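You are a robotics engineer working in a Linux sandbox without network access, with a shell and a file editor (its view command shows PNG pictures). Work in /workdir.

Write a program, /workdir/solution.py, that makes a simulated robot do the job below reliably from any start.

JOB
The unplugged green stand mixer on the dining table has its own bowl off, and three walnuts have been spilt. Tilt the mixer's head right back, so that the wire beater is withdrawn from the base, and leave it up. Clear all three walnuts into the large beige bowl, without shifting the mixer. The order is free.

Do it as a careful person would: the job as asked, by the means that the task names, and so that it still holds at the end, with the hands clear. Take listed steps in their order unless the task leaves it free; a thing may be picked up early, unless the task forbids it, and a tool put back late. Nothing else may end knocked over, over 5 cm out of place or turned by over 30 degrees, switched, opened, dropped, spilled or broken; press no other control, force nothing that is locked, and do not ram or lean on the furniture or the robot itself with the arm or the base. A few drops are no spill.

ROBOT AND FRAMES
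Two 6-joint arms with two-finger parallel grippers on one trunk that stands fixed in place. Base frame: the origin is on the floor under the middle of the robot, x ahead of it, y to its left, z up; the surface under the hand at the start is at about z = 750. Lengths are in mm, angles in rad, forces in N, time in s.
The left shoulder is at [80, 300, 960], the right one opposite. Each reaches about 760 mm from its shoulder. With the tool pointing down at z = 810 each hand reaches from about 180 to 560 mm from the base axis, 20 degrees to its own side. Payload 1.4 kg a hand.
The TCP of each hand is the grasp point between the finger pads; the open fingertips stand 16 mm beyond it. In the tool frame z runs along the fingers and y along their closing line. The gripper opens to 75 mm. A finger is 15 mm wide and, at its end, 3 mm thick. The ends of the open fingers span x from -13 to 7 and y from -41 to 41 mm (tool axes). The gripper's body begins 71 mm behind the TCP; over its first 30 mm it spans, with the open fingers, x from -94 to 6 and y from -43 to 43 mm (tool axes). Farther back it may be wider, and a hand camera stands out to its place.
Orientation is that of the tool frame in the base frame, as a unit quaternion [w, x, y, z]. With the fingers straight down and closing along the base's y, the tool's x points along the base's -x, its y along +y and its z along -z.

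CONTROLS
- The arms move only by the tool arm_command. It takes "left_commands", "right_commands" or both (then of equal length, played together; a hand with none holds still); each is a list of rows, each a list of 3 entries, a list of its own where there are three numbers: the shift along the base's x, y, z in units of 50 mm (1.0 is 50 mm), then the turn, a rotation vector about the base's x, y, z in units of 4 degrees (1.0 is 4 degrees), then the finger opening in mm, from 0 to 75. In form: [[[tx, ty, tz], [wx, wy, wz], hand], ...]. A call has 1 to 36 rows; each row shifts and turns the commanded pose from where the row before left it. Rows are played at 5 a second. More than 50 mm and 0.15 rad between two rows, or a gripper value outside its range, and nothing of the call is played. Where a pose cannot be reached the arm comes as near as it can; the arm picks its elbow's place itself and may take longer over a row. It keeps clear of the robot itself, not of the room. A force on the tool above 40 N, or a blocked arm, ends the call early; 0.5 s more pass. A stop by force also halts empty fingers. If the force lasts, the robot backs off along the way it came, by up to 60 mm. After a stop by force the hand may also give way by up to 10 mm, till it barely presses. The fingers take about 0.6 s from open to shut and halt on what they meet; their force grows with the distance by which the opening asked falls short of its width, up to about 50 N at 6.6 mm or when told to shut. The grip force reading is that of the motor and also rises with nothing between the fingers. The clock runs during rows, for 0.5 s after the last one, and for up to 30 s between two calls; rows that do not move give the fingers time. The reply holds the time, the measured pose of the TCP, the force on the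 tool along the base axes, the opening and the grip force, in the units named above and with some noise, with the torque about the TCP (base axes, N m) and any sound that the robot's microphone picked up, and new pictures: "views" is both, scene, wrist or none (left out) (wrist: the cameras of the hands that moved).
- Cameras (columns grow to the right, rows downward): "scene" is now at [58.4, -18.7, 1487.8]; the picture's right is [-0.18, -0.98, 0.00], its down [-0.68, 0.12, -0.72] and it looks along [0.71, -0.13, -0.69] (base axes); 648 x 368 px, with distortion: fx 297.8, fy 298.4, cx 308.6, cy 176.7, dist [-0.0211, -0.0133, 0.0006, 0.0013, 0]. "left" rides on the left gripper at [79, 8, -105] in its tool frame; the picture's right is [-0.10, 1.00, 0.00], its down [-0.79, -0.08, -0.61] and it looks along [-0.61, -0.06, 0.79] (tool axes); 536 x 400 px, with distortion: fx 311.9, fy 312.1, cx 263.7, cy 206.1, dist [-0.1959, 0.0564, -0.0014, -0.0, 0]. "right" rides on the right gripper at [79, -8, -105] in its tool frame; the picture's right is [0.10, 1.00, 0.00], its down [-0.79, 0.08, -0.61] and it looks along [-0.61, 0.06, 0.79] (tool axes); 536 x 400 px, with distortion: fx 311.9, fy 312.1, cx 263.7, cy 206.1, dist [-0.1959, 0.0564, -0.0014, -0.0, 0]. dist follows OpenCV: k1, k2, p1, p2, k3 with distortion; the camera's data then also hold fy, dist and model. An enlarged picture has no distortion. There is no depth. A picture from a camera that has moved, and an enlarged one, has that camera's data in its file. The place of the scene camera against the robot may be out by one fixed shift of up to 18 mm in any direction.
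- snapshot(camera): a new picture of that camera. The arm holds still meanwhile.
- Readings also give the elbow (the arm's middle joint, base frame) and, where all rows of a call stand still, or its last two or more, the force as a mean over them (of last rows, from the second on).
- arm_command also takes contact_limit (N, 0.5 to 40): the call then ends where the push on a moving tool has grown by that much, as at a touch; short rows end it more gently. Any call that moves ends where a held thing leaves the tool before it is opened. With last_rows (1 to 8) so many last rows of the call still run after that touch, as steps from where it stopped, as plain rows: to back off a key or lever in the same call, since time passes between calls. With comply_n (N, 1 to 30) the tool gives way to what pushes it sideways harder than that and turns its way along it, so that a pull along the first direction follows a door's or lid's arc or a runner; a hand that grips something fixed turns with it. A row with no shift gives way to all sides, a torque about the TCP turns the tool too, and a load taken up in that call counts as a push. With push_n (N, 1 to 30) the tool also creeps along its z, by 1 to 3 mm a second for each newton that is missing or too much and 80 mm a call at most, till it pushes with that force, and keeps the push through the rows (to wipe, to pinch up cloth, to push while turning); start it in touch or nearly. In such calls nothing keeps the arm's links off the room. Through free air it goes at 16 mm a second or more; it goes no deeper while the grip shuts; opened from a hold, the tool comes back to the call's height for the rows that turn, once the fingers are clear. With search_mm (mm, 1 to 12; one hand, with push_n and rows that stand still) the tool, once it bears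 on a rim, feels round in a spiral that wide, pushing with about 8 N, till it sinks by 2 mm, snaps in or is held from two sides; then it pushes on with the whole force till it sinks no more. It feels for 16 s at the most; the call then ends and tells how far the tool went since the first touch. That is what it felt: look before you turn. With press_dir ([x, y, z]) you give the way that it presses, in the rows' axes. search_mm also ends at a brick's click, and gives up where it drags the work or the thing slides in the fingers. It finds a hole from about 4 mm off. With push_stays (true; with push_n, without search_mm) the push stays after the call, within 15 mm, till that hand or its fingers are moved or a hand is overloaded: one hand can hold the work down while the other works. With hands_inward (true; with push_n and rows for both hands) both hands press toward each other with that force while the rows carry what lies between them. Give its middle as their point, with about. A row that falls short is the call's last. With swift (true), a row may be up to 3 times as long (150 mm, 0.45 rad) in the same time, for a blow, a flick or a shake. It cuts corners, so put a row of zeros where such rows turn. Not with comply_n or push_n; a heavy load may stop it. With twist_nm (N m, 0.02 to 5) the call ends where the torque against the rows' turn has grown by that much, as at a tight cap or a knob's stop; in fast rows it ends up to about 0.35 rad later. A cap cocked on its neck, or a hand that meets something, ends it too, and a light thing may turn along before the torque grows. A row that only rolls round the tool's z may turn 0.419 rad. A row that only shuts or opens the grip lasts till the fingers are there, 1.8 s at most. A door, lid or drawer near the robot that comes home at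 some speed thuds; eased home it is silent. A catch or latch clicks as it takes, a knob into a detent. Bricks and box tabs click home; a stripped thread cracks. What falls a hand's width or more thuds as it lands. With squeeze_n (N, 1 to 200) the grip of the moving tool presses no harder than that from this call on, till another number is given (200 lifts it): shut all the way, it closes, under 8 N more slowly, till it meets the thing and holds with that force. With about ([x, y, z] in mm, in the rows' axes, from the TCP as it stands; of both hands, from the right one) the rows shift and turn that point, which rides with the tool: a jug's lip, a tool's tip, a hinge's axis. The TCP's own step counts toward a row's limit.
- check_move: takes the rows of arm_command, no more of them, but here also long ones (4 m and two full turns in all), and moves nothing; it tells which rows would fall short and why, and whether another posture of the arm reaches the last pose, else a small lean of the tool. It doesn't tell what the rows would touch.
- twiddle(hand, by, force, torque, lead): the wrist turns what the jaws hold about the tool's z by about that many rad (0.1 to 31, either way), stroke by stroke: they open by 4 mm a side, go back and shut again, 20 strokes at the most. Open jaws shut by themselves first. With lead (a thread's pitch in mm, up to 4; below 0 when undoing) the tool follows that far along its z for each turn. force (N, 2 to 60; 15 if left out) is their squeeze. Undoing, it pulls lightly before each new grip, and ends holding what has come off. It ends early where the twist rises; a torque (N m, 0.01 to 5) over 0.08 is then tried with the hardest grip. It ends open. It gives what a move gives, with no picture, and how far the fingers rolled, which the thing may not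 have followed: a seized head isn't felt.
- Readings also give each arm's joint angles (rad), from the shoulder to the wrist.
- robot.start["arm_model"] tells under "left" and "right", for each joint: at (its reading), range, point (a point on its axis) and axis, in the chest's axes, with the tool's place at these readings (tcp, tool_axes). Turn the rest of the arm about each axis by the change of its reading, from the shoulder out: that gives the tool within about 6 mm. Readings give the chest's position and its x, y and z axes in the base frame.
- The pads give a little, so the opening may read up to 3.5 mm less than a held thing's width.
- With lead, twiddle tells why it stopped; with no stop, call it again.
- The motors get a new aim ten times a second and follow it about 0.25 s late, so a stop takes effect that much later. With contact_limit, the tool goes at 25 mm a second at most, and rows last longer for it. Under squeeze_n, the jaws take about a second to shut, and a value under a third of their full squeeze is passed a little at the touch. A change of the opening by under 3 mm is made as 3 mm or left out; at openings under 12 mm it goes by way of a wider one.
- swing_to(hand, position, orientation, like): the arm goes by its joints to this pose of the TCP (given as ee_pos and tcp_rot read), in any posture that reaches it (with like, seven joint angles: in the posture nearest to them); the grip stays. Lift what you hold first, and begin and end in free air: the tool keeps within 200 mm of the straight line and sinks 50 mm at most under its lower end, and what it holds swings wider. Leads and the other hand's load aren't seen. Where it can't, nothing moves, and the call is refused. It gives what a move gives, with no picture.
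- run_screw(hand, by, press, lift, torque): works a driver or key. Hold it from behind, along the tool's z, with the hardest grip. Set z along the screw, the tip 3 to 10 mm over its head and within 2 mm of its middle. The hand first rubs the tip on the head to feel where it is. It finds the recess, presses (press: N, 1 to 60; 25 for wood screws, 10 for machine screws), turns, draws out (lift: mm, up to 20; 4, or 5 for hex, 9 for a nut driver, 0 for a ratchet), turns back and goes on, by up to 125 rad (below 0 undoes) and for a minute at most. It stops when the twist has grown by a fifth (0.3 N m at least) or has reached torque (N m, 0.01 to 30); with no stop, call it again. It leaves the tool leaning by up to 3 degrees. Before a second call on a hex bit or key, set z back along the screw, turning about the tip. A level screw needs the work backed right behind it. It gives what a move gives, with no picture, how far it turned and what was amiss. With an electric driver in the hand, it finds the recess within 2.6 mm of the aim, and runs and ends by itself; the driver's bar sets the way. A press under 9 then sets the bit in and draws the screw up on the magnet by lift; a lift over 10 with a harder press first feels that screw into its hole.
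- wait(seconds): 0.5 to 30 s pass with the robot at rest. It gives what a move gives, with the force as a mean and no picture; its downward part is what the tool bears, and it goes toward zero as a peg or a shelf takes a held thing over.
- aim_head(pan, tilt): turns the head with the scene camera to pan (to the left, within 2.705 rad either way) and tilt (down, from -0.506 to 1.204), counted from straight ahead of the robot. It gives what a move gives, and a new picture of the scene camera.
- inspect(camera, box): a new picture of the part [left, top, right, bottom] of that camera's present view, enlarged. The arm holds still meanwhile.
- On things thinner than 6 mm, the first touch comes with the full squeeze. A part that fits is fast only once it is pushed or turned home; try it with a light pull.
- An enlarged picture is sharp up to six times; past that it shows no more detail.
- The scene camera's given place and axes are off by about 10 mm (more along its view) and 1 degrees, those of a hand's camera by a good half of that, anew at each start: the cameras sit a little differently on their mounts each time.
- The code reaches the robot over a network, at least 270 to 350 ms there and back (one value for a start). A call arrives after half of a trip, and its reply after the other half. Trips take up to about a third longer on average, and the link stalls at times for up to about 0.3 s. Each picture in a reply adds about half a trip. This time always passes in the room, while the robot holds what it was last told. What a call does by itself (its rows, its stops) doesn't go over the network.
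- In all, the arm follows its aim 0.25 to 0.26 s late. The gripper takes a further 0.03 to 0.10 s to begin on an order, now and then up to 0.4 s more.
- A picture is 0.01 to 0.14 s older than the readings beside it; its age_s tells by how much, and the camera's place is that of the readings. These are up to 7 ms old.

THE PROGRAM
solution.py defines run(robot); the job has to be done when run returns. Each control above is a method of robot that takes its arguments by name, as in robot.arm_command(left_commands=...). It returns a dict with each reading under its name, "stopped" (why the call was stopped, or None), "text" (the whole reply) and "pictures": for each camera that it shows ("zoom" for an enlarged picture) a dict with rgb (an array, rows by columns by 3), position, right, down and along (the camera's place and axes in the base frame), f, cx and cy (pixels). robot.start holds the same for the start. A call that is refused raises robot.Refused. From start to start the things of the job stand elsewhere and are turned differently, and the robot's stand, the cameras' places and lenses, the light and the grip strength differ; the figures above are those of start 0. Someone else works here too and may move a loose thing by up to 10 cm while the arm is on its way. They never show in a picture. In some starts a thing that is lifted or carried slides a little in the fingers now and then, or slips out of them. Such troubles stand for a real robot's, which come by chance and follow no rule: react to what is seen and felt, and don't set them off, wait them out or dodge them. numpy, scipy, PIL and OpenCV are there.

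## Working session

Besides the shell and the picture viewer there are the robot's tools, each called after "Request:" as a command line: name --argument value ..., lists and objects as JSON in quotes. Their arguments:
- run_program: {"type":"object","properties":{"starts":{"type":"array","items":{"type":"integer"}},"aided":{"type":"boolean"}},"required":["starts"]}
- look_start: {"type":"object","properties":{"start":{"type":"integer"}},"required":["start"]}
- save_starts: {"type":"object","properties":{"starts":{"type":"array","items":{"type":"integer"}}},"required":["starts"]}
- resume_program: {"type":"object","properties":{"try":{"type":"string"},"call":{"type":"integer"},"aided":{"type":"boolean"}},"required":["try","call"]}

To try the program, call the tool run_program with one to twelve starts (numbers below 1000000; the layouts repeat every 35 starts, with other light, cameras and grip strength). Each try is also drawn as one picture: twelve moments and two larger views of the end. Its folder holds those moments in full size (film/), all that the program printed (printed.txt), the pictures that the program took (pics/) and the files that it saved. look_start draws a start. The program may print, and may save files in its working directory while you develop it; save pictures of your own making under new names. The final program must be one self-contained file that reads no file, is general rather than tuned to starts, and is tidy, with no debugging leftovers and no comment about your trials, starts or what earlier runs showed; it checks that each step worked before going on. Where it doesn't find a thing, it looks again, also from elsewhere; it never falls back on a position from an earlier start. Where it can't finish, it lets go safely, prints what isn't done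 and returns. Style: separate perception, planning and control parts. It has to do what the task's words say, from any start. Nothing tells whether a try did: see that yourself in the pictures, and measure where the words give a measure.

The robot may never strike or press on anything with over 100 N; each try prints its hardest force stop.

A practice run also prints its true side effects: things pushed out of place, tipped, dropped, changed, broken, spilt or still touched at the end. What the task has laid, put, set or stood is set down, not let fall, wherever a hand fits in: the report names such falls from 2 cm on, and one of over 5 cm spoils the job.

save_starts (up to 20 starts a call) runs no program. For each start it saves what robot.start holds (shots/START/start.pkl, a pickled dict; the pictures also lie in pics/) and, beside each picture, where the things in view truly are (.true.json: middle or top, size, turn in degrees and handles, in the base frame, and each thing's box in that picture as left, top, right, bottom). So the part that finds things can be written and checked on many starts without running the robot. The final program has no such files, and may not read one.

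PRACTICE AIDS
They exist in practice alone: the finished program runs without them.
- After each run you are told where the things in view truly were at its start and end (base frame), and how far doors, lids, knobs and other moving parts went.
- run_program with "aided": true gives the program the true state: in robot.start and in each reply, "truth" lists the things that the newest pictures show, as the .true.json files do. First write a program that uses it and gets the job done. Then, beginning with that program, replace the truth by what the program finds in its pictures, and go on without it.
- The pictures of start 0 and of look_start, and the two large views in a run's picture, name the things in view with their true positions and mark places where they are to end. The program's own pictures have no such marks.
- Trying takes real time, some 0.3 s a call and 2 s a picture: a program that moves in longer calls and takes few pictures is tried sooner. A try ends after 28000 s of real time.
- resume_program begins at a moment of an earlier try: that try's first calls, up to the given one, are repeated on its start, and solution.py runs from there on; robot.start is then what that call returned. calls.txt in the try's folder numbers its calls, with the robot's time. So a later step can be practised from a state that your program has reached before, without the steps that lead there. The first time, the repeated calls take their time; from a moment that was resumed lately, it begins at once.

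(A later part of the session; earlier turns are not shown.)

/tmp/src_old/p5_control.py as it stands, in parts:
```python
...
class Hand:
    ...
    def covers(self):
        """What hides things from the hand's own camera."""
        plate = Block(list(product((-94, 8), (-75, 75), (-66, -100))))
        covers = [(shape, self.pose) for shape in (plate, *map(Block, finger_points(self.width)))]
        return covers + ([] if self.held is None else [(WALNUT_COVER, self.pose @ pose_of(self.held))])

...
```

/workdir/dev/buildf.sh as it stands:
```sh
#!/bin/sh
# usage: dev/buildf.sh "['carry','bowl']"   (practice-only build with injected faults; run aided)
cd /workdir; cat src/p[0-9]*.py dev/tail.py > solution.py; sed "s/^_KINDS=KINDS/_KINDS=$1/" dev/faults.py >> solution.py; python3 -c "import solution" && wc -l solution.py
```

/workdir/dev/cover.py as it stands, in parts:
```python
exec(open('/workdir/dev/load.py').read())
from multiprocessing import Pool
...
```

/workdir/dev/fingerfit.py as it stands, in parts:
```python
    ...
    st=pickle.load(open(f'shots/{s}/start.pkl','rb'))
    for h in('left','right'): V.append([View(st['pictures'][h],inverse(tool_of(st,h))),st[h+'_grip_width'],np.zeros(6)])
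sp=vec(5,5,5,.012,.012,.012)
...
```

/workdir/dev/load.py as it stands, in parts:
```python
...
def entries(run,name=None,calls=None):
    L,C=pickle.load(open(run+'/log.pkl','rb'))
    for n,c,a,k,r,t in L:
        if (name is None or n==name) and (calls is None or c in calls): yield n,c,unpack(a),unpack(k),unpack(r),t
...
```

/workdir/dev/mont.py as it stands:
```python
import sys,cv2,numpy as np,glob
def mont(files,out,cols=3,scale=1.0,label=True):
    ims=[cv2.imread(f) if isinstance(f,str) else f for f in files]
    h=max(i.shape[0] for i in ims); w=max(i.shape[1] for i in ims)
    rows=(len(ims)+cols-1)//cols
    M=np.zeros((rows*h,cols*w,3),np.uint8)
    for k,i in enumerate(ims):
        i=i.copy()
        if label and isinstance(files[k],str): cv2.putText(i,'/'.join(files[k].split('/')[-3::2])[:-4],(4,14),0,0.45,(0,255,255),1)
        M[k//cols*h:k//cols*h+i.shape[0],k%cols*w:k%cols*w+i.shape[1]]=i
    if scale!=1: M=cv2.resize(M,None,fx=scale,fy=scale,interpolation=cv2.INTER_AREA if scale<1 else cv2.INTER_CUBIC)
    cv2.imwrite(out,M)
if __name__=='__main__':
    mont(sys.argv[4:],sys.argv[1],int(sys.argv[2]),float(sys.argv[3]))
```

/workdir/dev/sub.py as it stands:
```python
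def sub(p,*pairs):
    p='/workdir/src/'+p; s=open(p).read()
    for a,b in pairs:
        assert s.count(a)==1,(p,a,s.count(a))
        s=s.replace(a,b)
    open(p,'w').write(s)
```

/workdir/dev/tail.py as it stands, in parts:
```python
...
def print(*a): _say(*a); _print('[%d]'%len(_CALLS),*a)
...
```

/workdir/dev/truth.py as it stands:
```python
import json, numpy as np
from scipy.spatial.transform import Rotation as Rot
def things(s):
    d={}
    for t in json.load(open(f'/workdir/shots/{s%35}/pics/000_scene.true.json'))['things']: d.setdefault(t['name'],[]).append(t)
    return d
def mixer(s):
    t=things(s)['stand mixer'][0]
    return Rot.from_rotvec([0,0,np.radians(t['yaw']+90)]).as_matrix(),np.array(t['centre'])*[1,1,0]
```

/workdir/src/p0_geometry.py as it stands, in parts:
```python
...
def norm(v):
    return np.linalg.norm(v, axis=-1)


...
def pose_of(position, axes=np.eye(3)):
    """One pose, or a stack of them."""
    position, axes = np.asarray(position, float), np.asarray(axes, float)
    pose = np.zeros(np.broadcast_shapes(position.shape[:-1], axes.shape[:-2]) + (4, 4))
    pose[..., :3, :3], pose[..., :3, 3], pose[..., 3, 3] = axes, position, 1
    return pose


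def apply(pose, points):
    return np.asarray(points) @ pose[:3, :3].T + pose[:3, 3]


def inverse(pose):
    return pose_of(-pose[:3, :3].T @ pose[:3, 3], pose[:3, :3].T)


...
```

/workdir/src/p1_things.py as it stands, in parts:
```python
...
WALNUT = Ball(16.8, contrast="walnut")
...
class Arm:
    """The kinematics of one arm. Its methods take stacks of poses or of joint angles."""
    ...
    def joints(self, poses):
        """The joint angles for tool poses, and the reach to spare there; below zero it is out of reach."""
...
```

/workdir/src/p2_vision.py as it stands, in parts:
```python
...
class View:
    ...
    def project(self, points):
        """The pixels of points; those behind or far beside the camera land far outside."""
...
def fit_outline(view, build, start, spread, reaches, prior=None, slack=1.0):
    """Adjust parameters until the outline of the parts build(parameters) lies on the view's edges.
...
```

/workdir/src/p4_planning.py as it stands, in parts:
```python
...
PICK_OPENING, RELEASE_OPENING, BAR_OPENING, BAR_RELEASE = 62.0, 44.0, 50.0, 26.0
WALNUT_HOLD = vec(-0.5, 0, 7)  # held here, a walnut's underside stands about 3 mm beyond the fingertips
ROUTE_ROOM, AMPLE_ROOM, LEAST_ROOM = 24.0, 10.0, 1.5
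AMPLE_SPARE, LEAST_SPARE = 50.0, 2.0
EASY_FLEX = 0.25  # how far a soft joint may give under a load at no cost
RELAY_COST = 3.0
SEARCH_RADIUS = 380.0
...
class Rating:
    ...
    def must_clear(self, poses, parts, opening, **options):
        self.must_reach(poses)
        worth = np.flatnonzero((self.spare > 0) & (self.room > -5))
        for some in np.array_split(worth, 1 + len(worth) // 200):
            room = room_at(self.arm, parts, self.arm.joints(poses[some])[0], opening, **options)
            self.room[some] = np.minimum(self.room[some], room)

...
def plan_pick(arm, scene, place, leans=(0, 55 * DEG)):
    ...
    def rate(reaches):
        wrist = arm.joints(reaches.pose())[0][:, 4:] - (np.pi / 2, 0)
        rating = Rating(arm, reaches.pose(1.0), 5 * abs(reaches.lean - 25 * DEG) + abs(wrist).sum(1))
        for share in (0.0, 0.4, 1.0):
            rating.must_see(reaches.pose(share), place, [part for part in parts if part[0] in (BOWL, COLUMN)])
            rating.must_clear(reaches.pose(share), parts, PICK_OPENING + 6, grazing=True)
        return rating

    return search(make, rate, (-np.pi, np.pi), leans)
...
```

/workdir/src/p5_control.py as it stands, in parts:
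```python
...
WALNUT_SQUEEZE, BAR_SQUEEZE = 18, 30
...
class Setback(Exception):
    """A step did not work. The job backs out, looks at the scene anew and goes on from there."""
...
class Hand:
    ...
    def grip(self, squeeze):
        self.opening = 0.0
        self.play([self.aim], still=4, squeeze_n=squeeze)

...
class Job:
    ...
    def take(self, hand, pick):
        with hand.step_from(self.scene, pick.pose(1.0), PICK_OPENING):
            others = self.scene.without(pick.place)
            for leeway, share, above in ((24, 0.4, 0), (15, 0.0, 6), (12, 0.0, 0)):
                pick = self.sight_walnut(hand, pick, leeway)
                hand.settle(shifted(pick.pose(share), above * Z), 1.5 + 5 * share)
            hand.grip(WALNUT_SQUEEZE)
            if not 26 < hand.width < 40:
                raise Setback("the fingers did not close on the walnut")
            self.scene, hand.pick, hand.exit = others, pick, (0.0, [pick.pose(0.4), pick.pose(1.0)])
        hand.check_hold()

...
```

Request:
run_program --starts '[6,2,18,28]' --aided true

```text
start 6: the program ran to its end; ended at 440 s after 195 calls; force stops 0; side effects: none; picture: runs/018_start6/film.png
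truly, at the start (base frame, mm): stand mixer head middle [729.0, 22.0, 1036.0], turned to -0.0 degrees (shut 0.0, open 50.0); walnut middle [679.0, -127.0, 800.0], turned 45.0 degrees; batter bowl middle [399.0, 123.0, 796.0], turned -162.0 degrees; walnut middle [580.0, -28.0, 800.0], turned 45.0 degrees; walnut middle [643.0, -64.0, 806.0], turned 45.0 degrees; stand mixer beater middle [672.0, -35.0, 881.0], turned to 0.0 degrees (shut 0.0, open 180.0); stand mixer plug middle [792.0, 255.0, 771.0], turned 45.0 degrees; stand mixer middle [721.0, 14.0, 862.0], turned -45.0 degrees
truly, at the end (base frame, mm): stand mixer head middle [789.0, 82.0, 1111.0], turned to 49.7 degrees (shut 0.0, open 50.0); batter bowl middle [399.0, 123.0, 796.0], turned -162.0 degrees; walnut middle [394.0, 107.0, 773.0], turned 105.0 degrees; walnut middle [363.0, 141.0, 772.0], turned 22.0 degrees; iron teapot middle [117.0, 705.0, 953.0], turned 135.0 degrees; black box lid middle [114.0, 764.0, 870.0], turned -45.0 degrees; black wooden box middle [114.0, 764.0, 806.0], turned -45.0 degrees
truly, parts that move: stand mixer head turns from 0 (shut) to 50 (open) degrees: -0 at the start, -0 to 50 on the way, 49.7 at the end; stand mixer beater turns from 0 (shut) to 180 (open) degrees: 0 at the start, 0 to 0.1 on the way, 0.1 at the end; stand mixer speed dial turns from 0 (shut) to 120 (open) degrees: 0 at the start, 0 to 0 on the way, 0 at the end
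[0] FAULT carry 0 0.64
[87] DROP at [438.3  29.8 900.6]
[89] Setback: injected slip.
[195] Not done: 1 of the walnuts not seen in the bowl.
[195] time 440.2 cpu 76

start 2: the program ran to its end; ended at 387 s after 166 calls; force stops 0; side effects: none; picture: runs/018_start2/film.png
truly, at the start (base frame, mm): stand mixer head middle [681.0, 0.0, 1036.0], turned to -0.0 degrees (shut 0.0, open 50.0); walnut middle [540.0, -70.0, 800.0], turned 0.0 degrees; batter bowl middle [473.0, 280.0, 796.0], turned -17.0 degrees; walnut middle [540.0, 70.0, 800.0], turned 0.0 degrees; walnut middle [560.0, 0.0, 806.0], turned 0.0 degrees; stand mixer beater middle [600.0, 0.0, 881.0], turned to 0.0 degrees (shut 0.0, open 180.0); stand mixer middle [670.0, 0.0, 862.0], turned -90.0 degrees
truly, at the end (base frame, mm): stand mixer head middle [766.0, 0.0, 1112.0], turned to 49.9 degrees (shut 0.0, open 50.0); walnut middle [462.0, 244.0, 771.0], turned 18.0 degrees; batter bowl middle [473.0, 280.0, 796.0], turned -17.0 degrees; walnut middle [449.0, 297.0, 771.0], turned -3.0 degrees; walnut middle [488.0, 272.0, 772.0], turned 83.0 degrees
truly, parts that move: stand mixer head turns from 0 (shut) to 50 (open) degrees: -0 at the start, -0 to 50 on the way, 49.9 at the end; stand mixer beater turns from 0 (shut) to 180 (open) degrees: 0 at the start, 0 to 0.1 on the way, 0.1 at the end; stand mixer speed dial turns from 0 (shut) to 120 (open) degrees: 0 at the start, 0 to 0 on the way, 0 at the end
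[0] FAULT carry 0 0.19
[86] DROP at [496.7  98.2 868.4]
[88] Setback: injected slip.
[166] Done: the head is right back and the walnuts are in the bowl.
[166] time 384.6 cpu 84

start 18: the program ran to its end; ended at 412 s after 181 calls; force stops 0; side effects: none; picture: runs/018_start18/film.png
truly, at the start (base frame, mm): stand mixer head middle [729.0, 93.0, 1036.0], turned to -0.0 degrees (shut 0.0, open 50.0); walnut middle [679.0, -57.0, 800.0], turned 45.0 degrees; batter bowl middle [491.0, 218.0, 796.0], turned 139.0 degrees; walnut middle [580.0, 42.0, 800.0], turned 45.0 degrees; walnut middle [643.0, 7.0, 806.0], turned 45.0 degrees; stand mixer beater middle [672.0, 35.0, 881.0], turned to 0.0 degrees (shut 0.0, open 180.0); stand mixer middle [721.0, 85.0, 862.0], turned -45.0 degrees; stand mixer plug middle [792.0, 325.0, 771.0], turned 45.0 degrees
truly, at the end (base frame, mm): stand mixer head middle [789.0, 153.0, 1112.0], turned to 49.9 degrees (shut 0.0, open 50.0); walnut middle [474.0, 224.0, 771.0], turned 53.0 degrees; batter bowl middle [491.0, 218.0, 796.0], turned 139.0 degrees; walnut middle [470.0, 186.0, 773.0], turned 113.0 degrees; walnut middle [508.0, 214.0, 773.0], turned 80.0 degrees; iron teapot lid middle [128.0, 764.0, 962.0], turned -45.0 degrees; iron teapot middle [117.0, 776.0, 953.0], turned 135.0 degrees
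truly, parts that move: stand mixer head turns from 0 (shut) to 50 (open) degrees: -0 at the start, -0 to 50 on the way, 49.9 at the end; stand mixer beater turns from 0 (shut) to 180 (open) degrees: 0 at the start, 0 to 0 on the way, 0 at the end; stand mixer speed dial turns from 0 (shut) to 120 (open) degrees: 0 at the start, 0 to 0 on the way, 0 at the end
[0] FAULT carry 2 0.54
[97] DROP at [484.   77.1 906.8]
[99] Setback: injected slip.
[181] Done: the head is right back and the walnuts are in the bowl.
[181] time 409.5 cpu 85

start 28: the program ran to its end; ended at 365 s after 158 calls; force stops 0; side effects: none; picture: runs/018_start28/film.png
truly, at the start (base frame, mm): stand mixer head middle [731.0, -50.0, 1036.0], turned to -0.0 degrees (shut 0.0, open 50.0); walnut middle [590.0, -120.0, 800.0], turned 0.0 degrees; batter bowl middle [513.0, 271.0, 796.0], turned 140.0 degrees; walnut middle [590.0, 20.0, 800.0], turned 0.0 degrees; walnut middle [610.0, -50.0, 806.0], turned 0.0 degrees; stand mixer beater middle [650.0, -50.0, 881.0], turned to 0.0 degrees (shut 0.0, open 180.0); stand mixer middle [720.0, -50.0, 862.0], turned -90.0 degrees
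truly, at the end (base frame, mm): stand mixer head middle [816.0, -50.0, 1112.0], turned to 49.9 degrees (shut 0.0, open 50.0); walnut middle [502.0, 281.0, 773.0], turned 12.0 degrees; batter bowl middle [513.0, 271.0, 796.0], turned 140.0 degrees; walnut middle [509.0, 249.0, 773.0], turned 115.0 degrees; walnut middle [549.0, 279.0, 772.0], turned 117.0 degrees
truly, parts that move: stand mixer head turns from 0 (shut) to 50 (open) degrees: -0 at the start, -0 to 50 on the way, 49.9 at the end; stand mixer beater turns from 0 (shut) to 180 (open) degrees: 0 at the start, 0 to 0 on the way, 0 at the end; stand mixer speed dial turns from 0 (shut) to 120 (open) degrees: 0 at the start, 0 to 0 on the way, 0 at the end
[0] FAULT carry 2 0.15
[101] DROP at [561.3  -8.8 875.8]
[103] Setback: injected slip.
[158] Done: the head is right back and the walnuts are in the bowl.
[158] time 362.2 cpu 81
```

```bash
cd /workdir; python3 - <<'EOF'
import pickle,numpy as np
L,C=pickle.load(open('runs/018_start6/log.pkl','rb'))
last=None
for i,(c,a,r) in enumerate(C):
    if i<84: continue
    w=[tuple(int(x) for x in t['centre']) for t in r.get('truth') or [] if t['name']=='walnut']
    if c in('snapshot','inspect') and w!=last: print(i+1,c,a,w); last=w
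EOF
grep -v "from .* push" runs/018_start6/log.txt | cut -c1-160 | tail -32; ls runs/018_start6/pics | tail -32 | tr '\n' ' '
```

```text
91 snapshot {'camera': 'scene'} [(415, 209, 766), (679, -127, 800), (644, -64, 806)]
111 snapshot {'camera': 'right'} [(415, 209, 766), (392, 70, 905), (644, -64, 806)]
117 snapshot {'camera': 'scene'} [(415, 209, 766), (394, 107, 773), (644, -64, 806)]
135 snapshot {'camera': 'right'} [(415, 209, 766), (394, 107, 773), (330, 134, 909)]
141 snapshot {'camera': 'scene'} [(415, 209, 766), (394, 107, 773), (363, 141, 772)]
146 snapshot {'camera': 'left'} [(394, 107, 773), (363, 141, 772)]
167 snapshot {'camera': 'left'} [(415, 209, 766), (394, 107, 773), (363, 141, 772)]
176 snapshot {'camera': 'left'} [(394, 107, 773), (363, 141, 772)]
   [138] right open 44 width 43.7 force 0.1 tcp [367.8 134.3 781.4]
  [142] fit_mixer [725.9   5.2   0. ] yaw 44.1 tilt 49.6 sup 0.79 [('r head', 49.7)]
  [142] find_bowl [401.9 119.7   0.1] tw [ 0. -0.] sup 1.00 err [ 3. -3.  0.]
  [143] find_bowl [401.  118.9   1.5] tw [ 0. -0.] sup 0.91 err [ 2. -4.  2.]
  [143] find_walnuts [367. 138. 773.] e[ 4. -3.  1.] [398. 102. 773.] e[ 4. -5.  0.] (3)
  [144] find_walnuts  (3)
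  [146] find_bowl* [397.9 125.    1.2] tw [-0.8  1.8] sup 1.00 err [-1.  2.  1.]
  [146] find_walnuts* [394. 109. 769.] e[ 0.  2. -4.] [364. 146. 772.] e[1. 5. 0.] (2)
  [148] find_walnuts [398. 102. 773.] e[ 4. -5.  0.] (2)
  [149] find_walnuts [367. 138. 773.] e[ 4. -3.  1.] [398. 102. 773.] e[ 4. -5.  0.] (2)
  [150] find_walnuts  (2)
  [151] find_walnuts  (2)
  [152] find_walnuts  (2)
  [153] find_walnuts  (2)
  [154] find_walnuts [367. 138. 773.] e[ 4. -3.  1.] [398. 102. 773.] e[ 4. -5.  0.] (2)
  [155] find_walnuts  (2)
  [156] find_walnuts  (2)
  [158] find_walnuts*  (2)
  [161] find_walnuts*  (2)
  [164] find_walnuts* [383. 114. 770.] e[-11.   7.  -3.] (2)
  [167] find_walnuts* [381. 102. 767.] e[-13.  -5.  -6.] [352. 141. 771.] e[-11.   0.  -1.] (3)
  [170] find_walnuts*  (3)
  [173] find_walnuts*  (3)
  [176] find_walnuts*  (2)
  [179] find_walnuts*  (2)
  [182] find_walnuts*  (2)
  [185] find_walnuts* [395.  98. 763.] e[  1.  -9. -10.] [362. 136. 770.] e[-1. -5. -2.] (2)
  [188] find_walnuts*  (2)
  [191] find_walnuts*  (2)
  [194] find_walnuts*  (2)
Not done: 1 of the walnuts not seen in the bowl.
time 440.2 cpu 76
186_zoom.json 186_zoom.png 187_zoom.json 187_zoom.png 188_zoom.json 188_zoom.png 191_left.json 191_left.png 194_left.json 194_left.png 197_left.json 197_left.png 201_left.json 201_left.png 204_right.json 204_right.png 207_right.json 207_right.png 211_left.json 211_left.png 214_right.json 214_right.png 218_right.json 218_right.png 221_left.json 221_left.png 225_right.json 225_right.png 228_right.json 228_right.png 231_left.json 231_left.png 
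```

View /workdir/runs/018_start6/film.png

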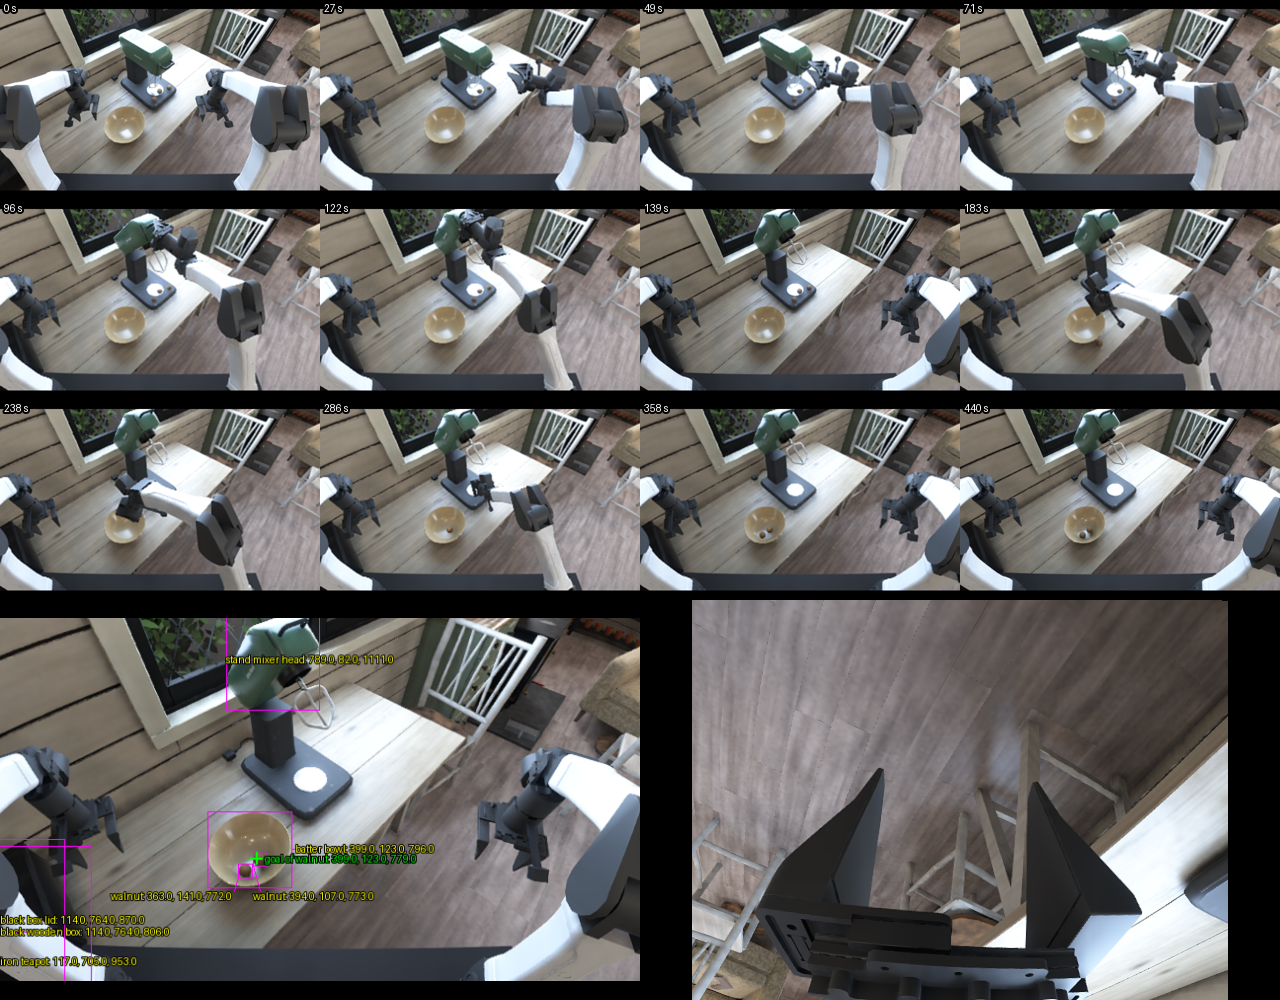

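```bash
cd /workdir; cat > dev/held.py <<'EOF'
exec(open('/workdir/dev/load.py').read())
ims=[]
for run in sys.argv[1:]:
    L,C=pickle.load(open(run+'/log.pkl','rb')); out=[]
    for n,c,a,k,r,t in entries(run,'find_bowl'):
        v=a[0]
        if not isinstance(v,HandView) or len(v.covers)<4: continue
        tool=v.covers[0][1]; nominal=apply(tool,WALNUT_HOLD); v.covers=[]
        cen,sup=fit_outline(v,lambda p:[(WALNUT,pose_of(p))],nominal,(10,10,10),[14,10,8,5],slack=2)
        h=C[c-1][1]['camera']; w=[x[2][h+'_grip_width'] for x in C[:c] if h+'_grip_width' in x[2]][-1]
        out.append('%s w%.1f'%(apply(inverse(tool),cen).round(0),w))
        p=v.project(nominal).astype(int); im=cv2.resize(v.rgb[p[1]-70:p[1]+70,p[0]-70:p[0]+70,::-1],(110,110)); cv2.putText(im,run[-8:],(2,10),0,.35,(0,255,255)); ims.append(im)
    print(run[5:],' | '.join(out))
while len(ims)%12: ims.append(ims[0]*0)
cv2.imwrite('/tmp/h.png',np.vstack([np.hstack(ims[i:i+12]) for i in range(0,len(ims),12)]))
EOF
python3 dev/held.py runs/014_* runs/015_* runs/016_*
```

```text
014_start11 [-1.  0.  7.] w32.9 | [1. 1. 6.] w32.7 | [-0.  1.  5.] w32.7
014_start12 [-1. -0.  6.] w33.0 | [ 1. -0.  2.] w32.6 | [-0. -0.  6.] w32.6
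014_start29 [0. 0. 5.] w33.0 | [1. 0. 7.] w33.0 | [-2.  0.  8.] w32.7
014_start3 [-1.  0.  5.] w33.0 | [-1.  0.  2.] w32.8 | [-2. -1.  4.] w32.6
014_start4 [-3.  1.  7.] w32.8 | [0. 1. 4.] w32.8 | [-1.  0.  6.] w32.4
014_start8 [0. 0. 6.] w32.4 | [4. 0. 8.] w32.4 | [-6. -1.  7.] w32.8
015_start105 [3. 0. 4.] w32.6 | [-6. -0. 12.] w32.9 | [-1.  1.  5.] w32.6
015_start112 [-1.  1.  4.] w33.0 | [-5.  0.  7.] w32.8 | [-6.  0. 11.] w32.5
015_start115 [4. 0. 6.] w32.6 | [1. 0. 5.] w32.8 | [3. 1. 3.] w32.8
015_start121 [-1.  0.  7.] w33.0 | [-1.  0.  4.] w32.6 | [2. 0. 2.] w32.3
015_start124 [-1. -0.  5.] w32.9 | [1. 0. 4.] w32.9 | [-2.  0.  5.] w32.5
015_start127 [-0. -1.  4.] w32.9 | [ 1. -0.  3.] w32.8 | [-0. -2.  5.] w32.9
015_start131 [-1. -0.  6.] w32.5 | [1. 0. 6.] w32.5 | [2. 1. 4.] w32.9
015_start137 [-4. -1.  7.] w33.0 | [ 1. -1.  3.] w32.7 | [ 0. -0.  4.] w32.5
016_start200 [-1.  0.  4.] w32.6 | [-0.  0.  5.] w32.6 | [-2.  1.  5.] w32.8
016_start201 [-0.  0.  4.] w32.6 | [5. 0. 6.] w32.4 | [-2. -1.  5.] w32.8
016_start202 [-1. -0.  4.] w32.9 | [2. 1. 5.] w32.5 | [ 1. -0.  6.] w32.7
016_start203 [ 1. -0.  5.] w32.9 | [-2. -0.  5.] w32.9 | [-1.  0.  4.] w32.8
016_start204 [-3.  1.  6.] w32.7 | [-3. -0.  6.] w33.0 | [2. 1. 2.] w32.3
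016_start205 [ 1. -0.  3.] w32.8 | [-1.  0.  3.] w32.8 | [-7. -1.  8.] w32.8
016_start206 [-2. -0.  4.] w32.7 | [-1.  0.  5.] w32.7 | [-0. -1.  7.] w33.1
016_start207 [-4.  0.  6.] w33.1 | [-1. -0.  3.] w32.8 | [-1. -0.  5.] w32.8
016_start208 [-1.  0.  5.] w32.7 | [-0. -1.  7.] w32.7 | [-1. -1.  5.] w32.9
016_start209 [-0. -0.  4.] w33.0 | [-0. -0.  5.] w32.6 | [-12.  -1.  17.] w32.0
016_start210 [ 0. -0.  5.] w32.8 | [-5. -0.  9.] w32.8 | [-2.  0.  8.] w32.5
016_start211 [-2. -1.  4.] w33.0 | [-2. -1.  4.] w32.9 | [ 0. -1.  1.] w32.5
```

View /tmp/h.png

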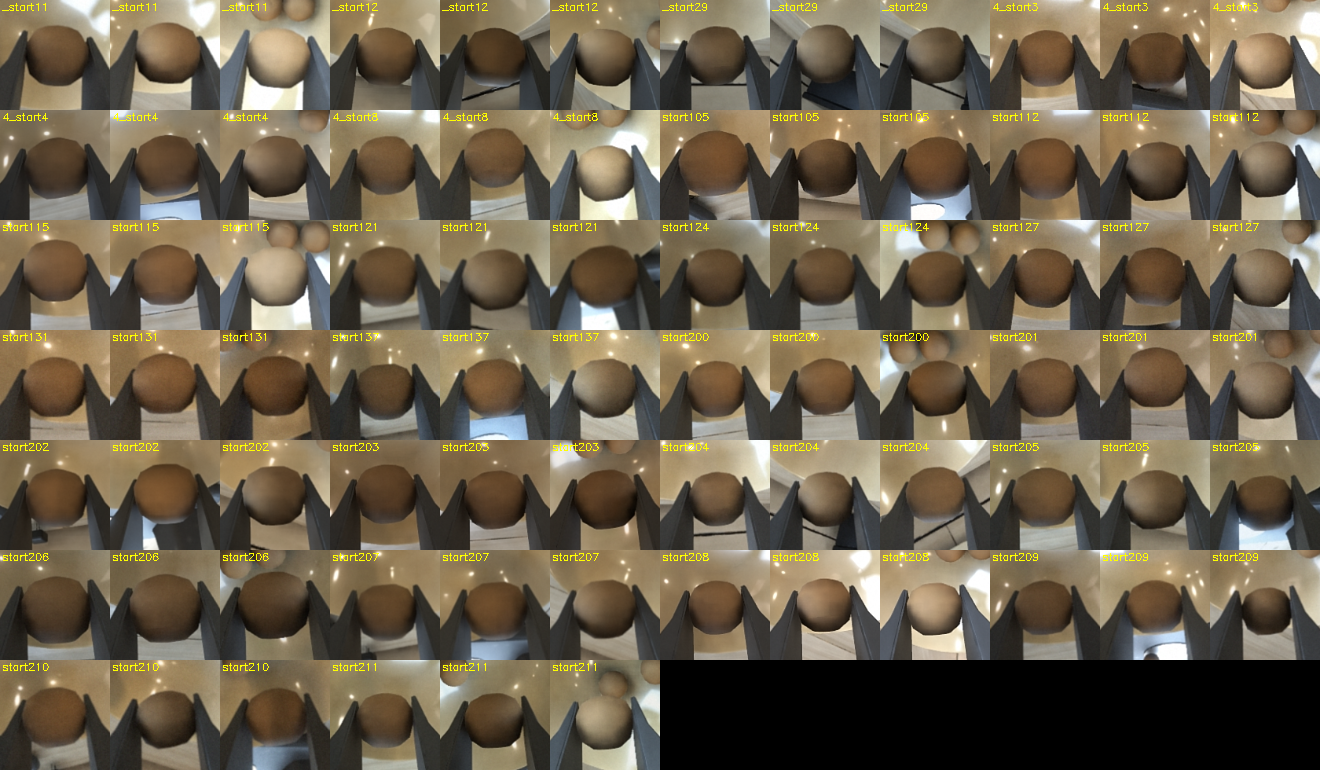

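```bash
cd /workdir; grep -v "from .* push" runs/016_start209/log.txt | cut -c1-160 | grep -v "fit_mixer\|find_bowl " | tail -32; echo; grep -v "from .* push" runs/015_start112/log.txt | cut -c1-160 | grep -v "fit_mixer\|find_bowl " | tail -26; python3 - <<'EOF'
import pickle,numpy as np
np.set_printoptions(suppress=True,precision=1)
for run,h in (('016_start209','left'),):
    L,C=pickle.load(open('runs/'+run+'/log.pkl','rb'))
    for i,(c,a,r) in enumerate(C):
        if i>143 and c=='arm_command': print(i+1,r['time'],r[h+'_ee_pos'],r[h+'_grip_width'],r[h+'_finger_force'],r[h+'_contact_force'])
EOF
```

```text
  [119] find_walnuts [ 606. -148.  805.] e [585. -73. 800.] e (0)
  plan_drop_off left [568.8 180.4 780. ] [-60.  25.  14.] merit -5.0 (4s)
  plan_drop_off right [558.7 141.8 778.9] [ 45.  43. -11.] merit -16.2 (2s)
  plan_clearing left [585.  -73.5 799.6] [-35.  49.   0.] merit -2.1 (7s)
  [121] find_walnuts* [590. -91. 813.] e (0)
  [124] find_walnuts* [588. -88. 812.] e (0)
  [127] find_walnuts* [589. -86. 812.] e (0)
   [130] left open 0 width 32.6 force 15.9 tcp [584.4 -82.7 815. ]
  plan_drop_off left [568.8 180.4 780. ] [-60.  25.  14.] merit -5.0 (3s)
  [133] find_bowl* [564.6 157.2   5.2] tw [-0.9 -2.1] sup 0.87 err 
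  [133] find_walnuts* [532. 158. 770.] e (0)
  plan_drop_off left [576.3 177.6 786.2] [-60.  25.  14.] merit -4.7 (2s)
   [136] left open 44 width 43.5 force 0.1 tcp [576.1 181.1 792.7]
  [141] find_walnuts [523. 167. 772.] e [561. 198. 773.] e (0)
  [142] find_walnuts [ 606. -148.  805.] e (0)
  plan_drop_off left [566.1 142.8 780.1] [ -1.  17. -44.] merit -5.5 (3s)
  plan_drop_off right [580.5 122.7 783.9] [ 28.  50. -29.] merit -15.8 (2s)
  plan_clearing left [ 606.1 -148.1  804.8] [-39.  55.   0.] merit -8.5 (7s)
  [144] find_walnuts* [ 611. -167.  822.] e (0)
  [146] find_walnuts* [ 613. -168.  820.] e (0)
  [151] find_walnuts* [ 618. -169.  823.] e (0)
   left hand out of reach, approached as far as the arm can: row 1 (row 1: the arm is stretched; short by 3.0 mm and 0.017 rad)
   [156] left open 0 width 32.2 force 15.3 tcp [ 601.4 -153.3  820.8]
  plan_drop_off left [566.1 142.8 780.1] [ -1.  17. -44.] merit -5.5 (3s)
  [159] find_bowl* [564.3 156.7   4.3] tw [-3.1 -2.2] sup 1.00 err 
  [159] find_walnuts* [533. 166. 774.] e [570. 196. 777.] e (0)
  plan_drop_off left [564.3 131.2 785.3] [ -1.  17. -44.] merit -5.6 (2s)
   [162] left open 44 width 44.0 force 0.1 tcp [563.7 130.4 792.8]
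  [167] find_walnuts [561. 198. 773.] e [523. 167. 772.] e [561. 134. 772.] e (0)
  [168] find_walnuts  (0)
Done: the head is right back and the walnuts are in the bowl.
time 404.8 cpu 84

  [82] find_walnuts* [ 558. -115.  822.] e[ -2. -15.  16.] (3)
  [85] find_walnuts* [ 558. -112.  819.] e[ -2. -12.  13.] (3)
  [88] find_walnuts* [ 557. -108.  820.] e[-3. -8. 14.] (3)
   [93] left open 0 width 32.8 force 14.9 tcp [ 550.6 -105.1  820.8]
  plan_drop_off left [571.9 202.2 779.8] [  3.  15. -39.] merit -5.3 (4s)
  [96] find_bowl* [565.5 229.2   4.5] tw [-2.9 -2.8] sup 1.00 err [1. 2. 5.]
  [96] find_walnuts* [543. 238. 776.] e[3. 2. 3.] (3)
  plan_drop_off left [586.1 231.1 785.3] [  3.  15. -39.] merit -5.9 (2s)
   [99] left open 44 width 43.7 force 0.0 tcp [586.5 230.9 793. ]
  [104] find_walnuts [573. 227. 771.] e[-6. -3. -2.] [533. 233. 771.] e[-8. -3. -2.] (3)
  [105] find_walnuts [ 533. -173.  800.] e[-7. -3. -0.] (3)
  plan_drop_off left [565.9 192.2 783.3] [ -5.  11. -86.] merit -5.3 (4s)
  plan_clearing left [ 532.8 -172.6  799.6] [-45.  55.  -0.] merit -2.9 (7s)
  [107] find_walnuts* [ 537. -186.  818.] e[ -3. -16.  18.] (3)
  [110] find_walnuts* [ 537. -182.  816.] e[ -3. -12.  16.] (3)
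  [113] find_walnuts* [ 535. -176.  817.] e[-5. -6. 17.] (3)
   [118] left open 0 width 32.5 force 15.1 tcp [ 529.1 -168.2  817.8]
  plan_drop_off left [565.9 192.2 783.3] [ -5.  11. -86.] merit -5.3 (4s)
  [121] find_bowl* [566.  228.8   6.2] tw [-2.7 -2.3] sup 0.97 err [2. 2. 6.]
  [121] find_walnuts* [582. 231. 780.] e[3. 1. 7.] [544. 236. 779.] e[3. 0. 6.] (3)
  plan_drop_off left [576.8 195.6 790.1] [ -5.  11. -86.] merit -5.7 (2s)
   [127] left open 44 width 43.4 force 0.0 tcp [573.7 195.  792.3]
  [132] find_walnuts [533. 233. 771.] e[-8. -3. -2.] [572. 232. 771.] e[-7. -4. -2.] [561. 186. 773.] e[-9. -4.  2.] (3)
  [133] find_walnuts  (3)
Done: the head is right back and the walnuts are in the bowl.
time 319.1 cpu 84
145 355.1 [592.7, -153.5, 842.5] 61.6 0.1 [-10.8, 8.7, 0.1]
147 357.8 [597.0, -156.8, 822.6] 61.6 0.2 [0.7, -0.4, -1.1]
148 359.5 [598.0, -156.4, 826.4] 61.6 0.1 [0.2, -0.3, -1.4]
149 361.2 [597.9, -155.7, 821.8] 61.6 0.1 [-1.0, 0.6, -2.8]
150 362.9 [600.1, -157.2, 829.1] 61.6 0.0 [-1.1, 1.2, -2.7]
152 365.2 [602.4, -157.6, 845.7] 61.6 0.0 [-2.5, 2.5, 2.3]
153 367.3 [611.9, -164.4, 860.3] 61.6 0.1 [-7.0, 5.2, 4.7]
154 368.6 [601.6, -155.7, 831.2] 61.6 0.0 [-7.1, 5.4, 2.6]
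155 370.3 [594.6, -149.5, 799.8] 61.6 0.0 [0.0, -0.5, -1.8]
156 374.2 [601.4, -153.3, 820.8] 32.2 15.3 [-10.9, 8.4, 2.0]
157 376.7 [572.8, -130.6, 847.9] 32.2 15.2 [13.0, -11.3, -1.5]
158 387.1 [535.1, 138.8, 923.1] 32.0 14.5 [-6.1, 2.0, -1.5]
160 394.1 [559.8, 131.5, 798.2] 32.0 14.2 [-6.4, 1.5, 0.4]
161 395.8 [562.5, 130.5, 792.5] 32.0 15.3 [-5.9, 1.0, 1.4]
162 397.8 [563.7, 130.4, 792.8] 44.0 0.1 [-6.0, 1.1, 1.0]
163 400.9 [527.7, 133.9, 886.8] 44.0 0.1 [-0.1, -0.3, -2.6]
164 404.8 [322.4, 428.2, 938.3] 75.0 0.0 [2.2, -0.6, -0.5]
```

```bash
cd /workdir; cat > dev/pickstat.py <<'EOF'
exec(open('/workdir/dev/load.py').read())
import re
rows=[]
for run in sys.argv[1:]:
    L,C=pickle.load(open(run+'/log.pkl','rb')); txt=open(run+'/log.txt').read().split('\n')
    S={c:r for n,c,a,k,r,t in L if n=='find_walnuts'}; merit=None
    for l in txt:
        m=re.match(r'\s*plan_clearing .* merit (\S+)',l)
        if m and merit is None: merit=float(m[1])
        m=re.match(r'\s*\[(\d+)\] (left|right) open 0 width (\S+)',l)
        if m and float(m[3])>20:
            c,h=int(m[1]),m[2]; r=C[c-1][2]; arm=Arm(h)
            pose=pose_of(r[h+'_ee_pos'],Rotation.from_quat(np.roll(r[h+'_tcp_rot'],-1)).as_matrix())
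            k=max(x for x in S if x<c); w=min(S[k],key=lambda p:norm(p-pose[:3,3]))
            e=apply(inverse(pose),w)-WALNUT_HOLD
            before=C[c-2][2]; eb=norm(np.array(before[h+'_ee_pos'])-pose[:3,3]+pose[:3,:3]@-e) if h+'_ee_pos' in before else -1
            zs=[C[i][2][h+'_ee_pos'][2] for i in range(k,c) if h+'_ee_pos' in C[i][2]]
            rows.append((norm(e),run[5:],h,e.round(0),round(float(eb),1),round(float(arm.joints(pose)[1])),merit,c-k-1,round(np.ptp(zs))));merit=None
rows.sort(key=lambda r:-r[0])
for r in rows[:14]: print('%.1f'%r[0],*r[1:])
print(len(rows),np.percentile([r[0] for r in rows],[50,90]))
print('least spare'); [print('%.1f'%r[0],*r[1:]) for r in sorted(rows,key=lambda r:r[5])[:14]]
EOF
python3 dev/pickstat.py runs/014_* runs/015_* runs/016_* runs/017_* runs/018_*
```

```text
17.6 016_start209 left [-14.  -2.  10.] 36.1 1 -8.5 4 60
11.3 016_start205 left [9. 1. 7.] 11.7 0 -9.5 4 51
6.9 018_start18 left [ 2.  6. -2.] 2.9 111 -2.1 3 1
6.5 014_start8 left [-4.  5. -1.] 1.9 126 -2.5 4 7
5.6 018_start28 left [-4.  3. -2.] 4.5 55 -2.5 4 9
5.6 014_start8 left [ 6. -0.  1.] 5.1 33 -1.5 4 3
5.2 015_start112 left [-5. -1.  2.] 4.8 39 -2.9 4 1
4.9 015_start137 left [-5. -0.  0.] 4.4 53 -2.6 4 1
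4.7 014_start4 right [ 4. -0. -1.] 1.0 105 -1.1 1 2
4.6 014_start3 left [-1.  4. -2.] 2.7 64 -2.5 4 6
4.5 018_start18 right [-4.  0.  2.] 3.8 43 -2.9 4 1
4.4 016_start201 left [4. 0. 1.] 2.6 49 -1.8 2 1
4.3 015_start105 left [-4. -0.  1.] 2.7 65 -2.5 4 1
4.2 017_start9 right [ 4. -0. -1.] 1.1 100 -1.0 1 1
127 [1.9 4.2]
least spare
11.3 016_start205 left [9. 1. 7.] 11.7 0 -9.5 4 51
17.6 016_start209 left [-14.  -2.  10.] 36.1 1 -8.5 4 60
1.6 016_start202 left [ 0. -1.  1.] 1.9 30 -2.7 1 1
1.3 018_start28 left [ 0. -1. -1.] 1.0 31 -3.3 1 0
2.5 014_start3 left [-2. -1. -0.] 0.9 32 -2.7 1 1
2.2 015_start121 left [ 1. -0. -2.] 1.5 32 -3.7 2 2
5.6 014_start8 left [ 6. -0.  1.] 5.1 33 -1.5 4 3
3.7 016_start211 left [-3.  1. -1.] 1.2 33 -3.3 2 7
2.2 017_start1 left [-1.  1. -2.] 1.8 33 -3.3 4 0
0.3 015_start127 right [ 0. -0. -0.] 1.0 33 -2.0 1 1
1.6 016_start203 left [-1. -1. -1.] 1.3 34 -3.3 2 5
1.9 016_start209 left [ 0. -1. -2.] 0.8 36 -2.2 2 0
2.3 016_start205 left [-0.  1. -2.] 1.1 38 -2.2 2 5
0.9 016_start209 left [-1. -0. -0.] 0.4 38 -2.1 2 2
```

```bash
cd /workdir; python3 - <<'EOF'
exec(open('dev/sub.py').read())
sub('p4_planning.py',
('''AMPLE_SPARE, LEAST_SPARE = 50.0, 2.0
''','''AMPLE_SPARE, LEAST_SPARE = 50.0, 2.0
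STEADY_SPARE = 30.0  # an arm that is stretched farther than this cannot be placed finely
'''),
('''            rating.must_clear(reaches.pose(share), parts, PICK_OPENING + 6, grazing=True)
''','''            rating.must_clear(reaches.pose(share), parts, PICK_OPENING + 6, grazing=True)
        rating.cost += np.maximum(STEADY_SPARE - rating.spare, 0) / 2
'''))
sub('p5_control.py',
('''            hand.grip(WALNUT_SQUEEZE)
''','''            if norm(pick.pose()[:3, 3] - hand.tcp) > 9:
                raise Setback("the fingers did not get round the walnut")
            hand.grip(WALNUT_SQUEEZE)
'''))
EOF
cat > dev/dropstat.py <<'EOF'
exec(open('/workdir/dev/load.py').read())
import re
rows=[]
for run in sys.argv[1:]:
    L,C=pickle.load(open(run+'/log.pkl','rb')); txt=open(run+'/log.txt').read().split('\n')
    S=[c for n,c,a,k,r,t in L if n=='find_walnuts']; place=None
    for l in txt:
        m=re.match(r'\s*plan_drop_off \S+ \[([^\]]*)\].* merit (\S+)',l)
        if m: place=np.array(m[1].split(),float); merit=float(m[2])
        m=re.match(r'\s*\[(\d+)\] (left|right) open 44 width (\S+)',l)
        if m:
            c,h=int(m[1]),m[2]; r=C[c-2][2]; arm=Arm(h)
            pose=pose_of(r[h+'_ee_pos'],Rotation.from_quat(np.roll(r[h+'_tcp_rot'],-1)).as_matrix())
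            k=max(x for x in S if x<c); e=apply(pose,WALNUT_HOLD)-place
            if norm(e)>60: continue
            zs=[round(C[i][2][h+'_ee_pos'][2]) for i in range(k,c) if h+'_ee_pos' in C[i][2] and C[i][0]=='arm_command']
            rows.append((norm(e),run[5:],h,e.round(0),round(float(arm.joints(pose)[1])),merit,zs))
rows.sort(key=lambda r:-r[0])
for r in rows[:8]: print('%.1f'%r[0],*r[1:])
print(len(rows),np.percentile([r[0] for r in rows],[50,90]))
print('least spare'); [print('%.1f'%r[0],*r[1:]) for r in sorted(rows,key=lambda r:r[4])[:12]]
EOF
python3 dev/dropstat.py runs/014_* runs/015_* runs/016_* runs/017_* runs/018_*; cat dev/plantest.py
```

```text
7.0 015_start105 left [-2. -0. -7.] 57 -5.6 [799, 792, 792, 786, 785, 785]
5.1 015_start112 left [-2. -0. -5.] 50 -5.7 [807, 794, 794, 792, 792, 792]
4.0 017_start1 left [-2.  1. -3.] 51 -4.7 [796, 791, 787, 786, 786, 786]
3.1 016_start208 left [-1.  1. -3.] 55 -4.0 [801, 789, 786, 786, 788, 787]
2.9 016_start203 left [-1. -0. -3.] 80 -4.8 [800, 786, 786, 786, 787, 787]
2.5 016_start208 left [-2. -0. -2.] 65 -2.2 [798, 786, 786]
2.5 016_start207 left [-1. -2. -1.] 61 -5.1 [803, 780, 780, 780]
2.4 014_start4 left [-0. -0. -2.] 72 -2.7 [795, 790, 787, 787, 787]
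102 [1.5 2.3]
least spare
0.5 016_start204 left [-0.  0. -0.] 18 -9.3 [798, 790, 790]
1.5 017_start29 left [ 1. -0.  1.] 19 -9.9 [796, 791, 791]
1.2 016_start204 left [1. 1. 0.] 20 -10.8 [799, 793, 794]
1.4 016_start204 left [1. 1. 1.] 23 -13.6 [801, 796, 796]
1.4 014_start29 left [0. 1. 0.] 24 -9.1 [797, 791, 792]
0.5 014_start29 left [-0. -0.  0.] 24 -10.4 [801, 796, 797]
1.3 014_start29 left [1. 0. 1.] 31 -11.6 [801, 797, 800]
1.5 017_start29 left [ 1. -0.  1.] 32 -13.1 [801, 798, 798]
2.3 015_start112 left [ 2.  0. -1.] 37 -5.9 [798, 791, 793]
1.3 016_start202 left [ 1. -1.  1.] 37 -7.4 [785, 779, 779]
1.7 014_start3 left [1. 1. 1.] 39 -5.9 [798, 792, 791]
1.5 015_start127 right [-1.  0.  1.] 43 -5.7 [799, 794, 793]
exec(open('/workdir/dev/load.py').read())
import warnings; warnings.simplefilter('ignore')
arms=[Arm('left'),Arm('right')]
def info(p,sc,o,**k):
    q,sp=p.arm.joints(p.pose()); return 'spare %.0f room %.1f merit %.1f'%(sp,room_at(p.arm,sc.parts(),q,o,**k),p.merit)
for s in map(int,sys.argv[1:]):
    sc=true_scene(s); t=time.time(); print('start',s,sc.mixer[:2,3],sc.bowl)
    l=plan_lift(arms,sc); a=l.arm; print('  lift',a.name,np.degrees([l.roll,l.first_slant,l.last_slant,l.first_pitch,l.last_pitch]),round(l.sideways),round(l.depth),round(l.merit,1),[round(float(a.joints(l.pose(replace(sc,tilt=x)))[1])) for x in(0,FULL_TILT)],round(time.time()-t,1))
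    sc=replace(sc,tilt=FULL_TILT)
    for a in arms:
        t=time.time()
        print('  pick',a.name,[p and (zyz(p.axes)[:2].tolist(),round(float(p.merit),1)) for p in [plan_pick(a,sc,w) for w in sc.walnuts]],round(time.time()-t,1))
        t=time.time(); d=plan_drop_off(a,sc,vec(-2,0,7))
        if d: print('  drop',a.name,d.place-sc.bowl,zyz(d.axes),d.way_out,info(d,sc,46),round(time.time()-t,1))
```

```bash
cd /workdir; OMP_NUM_THREADS=1 python3 dev/plantest.py 0 6 18 29 | grep -v drop; dev/buildf.sh "['bar','bowl','bowl','walnut','short']"
```

```text
start 0 [ 720. -150.] [575. 162.   0.]
  lift right [-90.   -8.    8.2   0.1 -15.1] 0 5 -1.5 [98, 48] 9.8
  pick left [([-35.0, 51.0], -2.3), ([-42.0, 55.0], -25.5), None] 0.5
  pick right [([2.0, 34.0], -1.3), ([40.0, 52.0], -3.1), ([8.0, 38.0], -1.1)] 1.3
start 6 [721.  14.] [399. 123.   0.]
  lift right [-90.   30.    0.1  -0.6 -19. ] 1 8 -7.2 [63, 14] 7.8
  pick left [([-0.0, 48.0], -3.0), ([-20.0, 55.0], -11.8), None] 0.6
  pick right [([27.0, 37.0], -1.1), ([4.0, 53.0], -2.9), ([20.0, 49.0], -2.2)] 1.2
start 18 [721.  85.] [491. 218.   0.]
  lift left [-90.  -18.1 -20.   -2.5 -17.3] 1 8 -8.9 [55, 13] 3.0
  pick left [([-15.0, 34.0], -2.1), ([-13.0, 53.0], -3.2), None] 0.7
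  pick right [([33.0, 43.0], -1.6), ([45.0, 55.0], -4.0), ([21.0, 55.0], -2.7)] 1.0
start 29 [ 615. -120.] [697. 178.   0.]
  lift left [-90.  -15.1   8.1  -1.2 -15.2] 0 5 -2.8 [95, 36] 12.0
  pick left [([-44.0, 35.0], -1.3), ([-5.0, 51.0], -3.2), ([-42.0, 38.0], -1.2)] 1.2
  pick right [([-20.0, 55.0], -5.4), ([8.0, 52.0], -3.0), ([28.0, 38.0], -1.1)] 1.2
1736 solution.py
```

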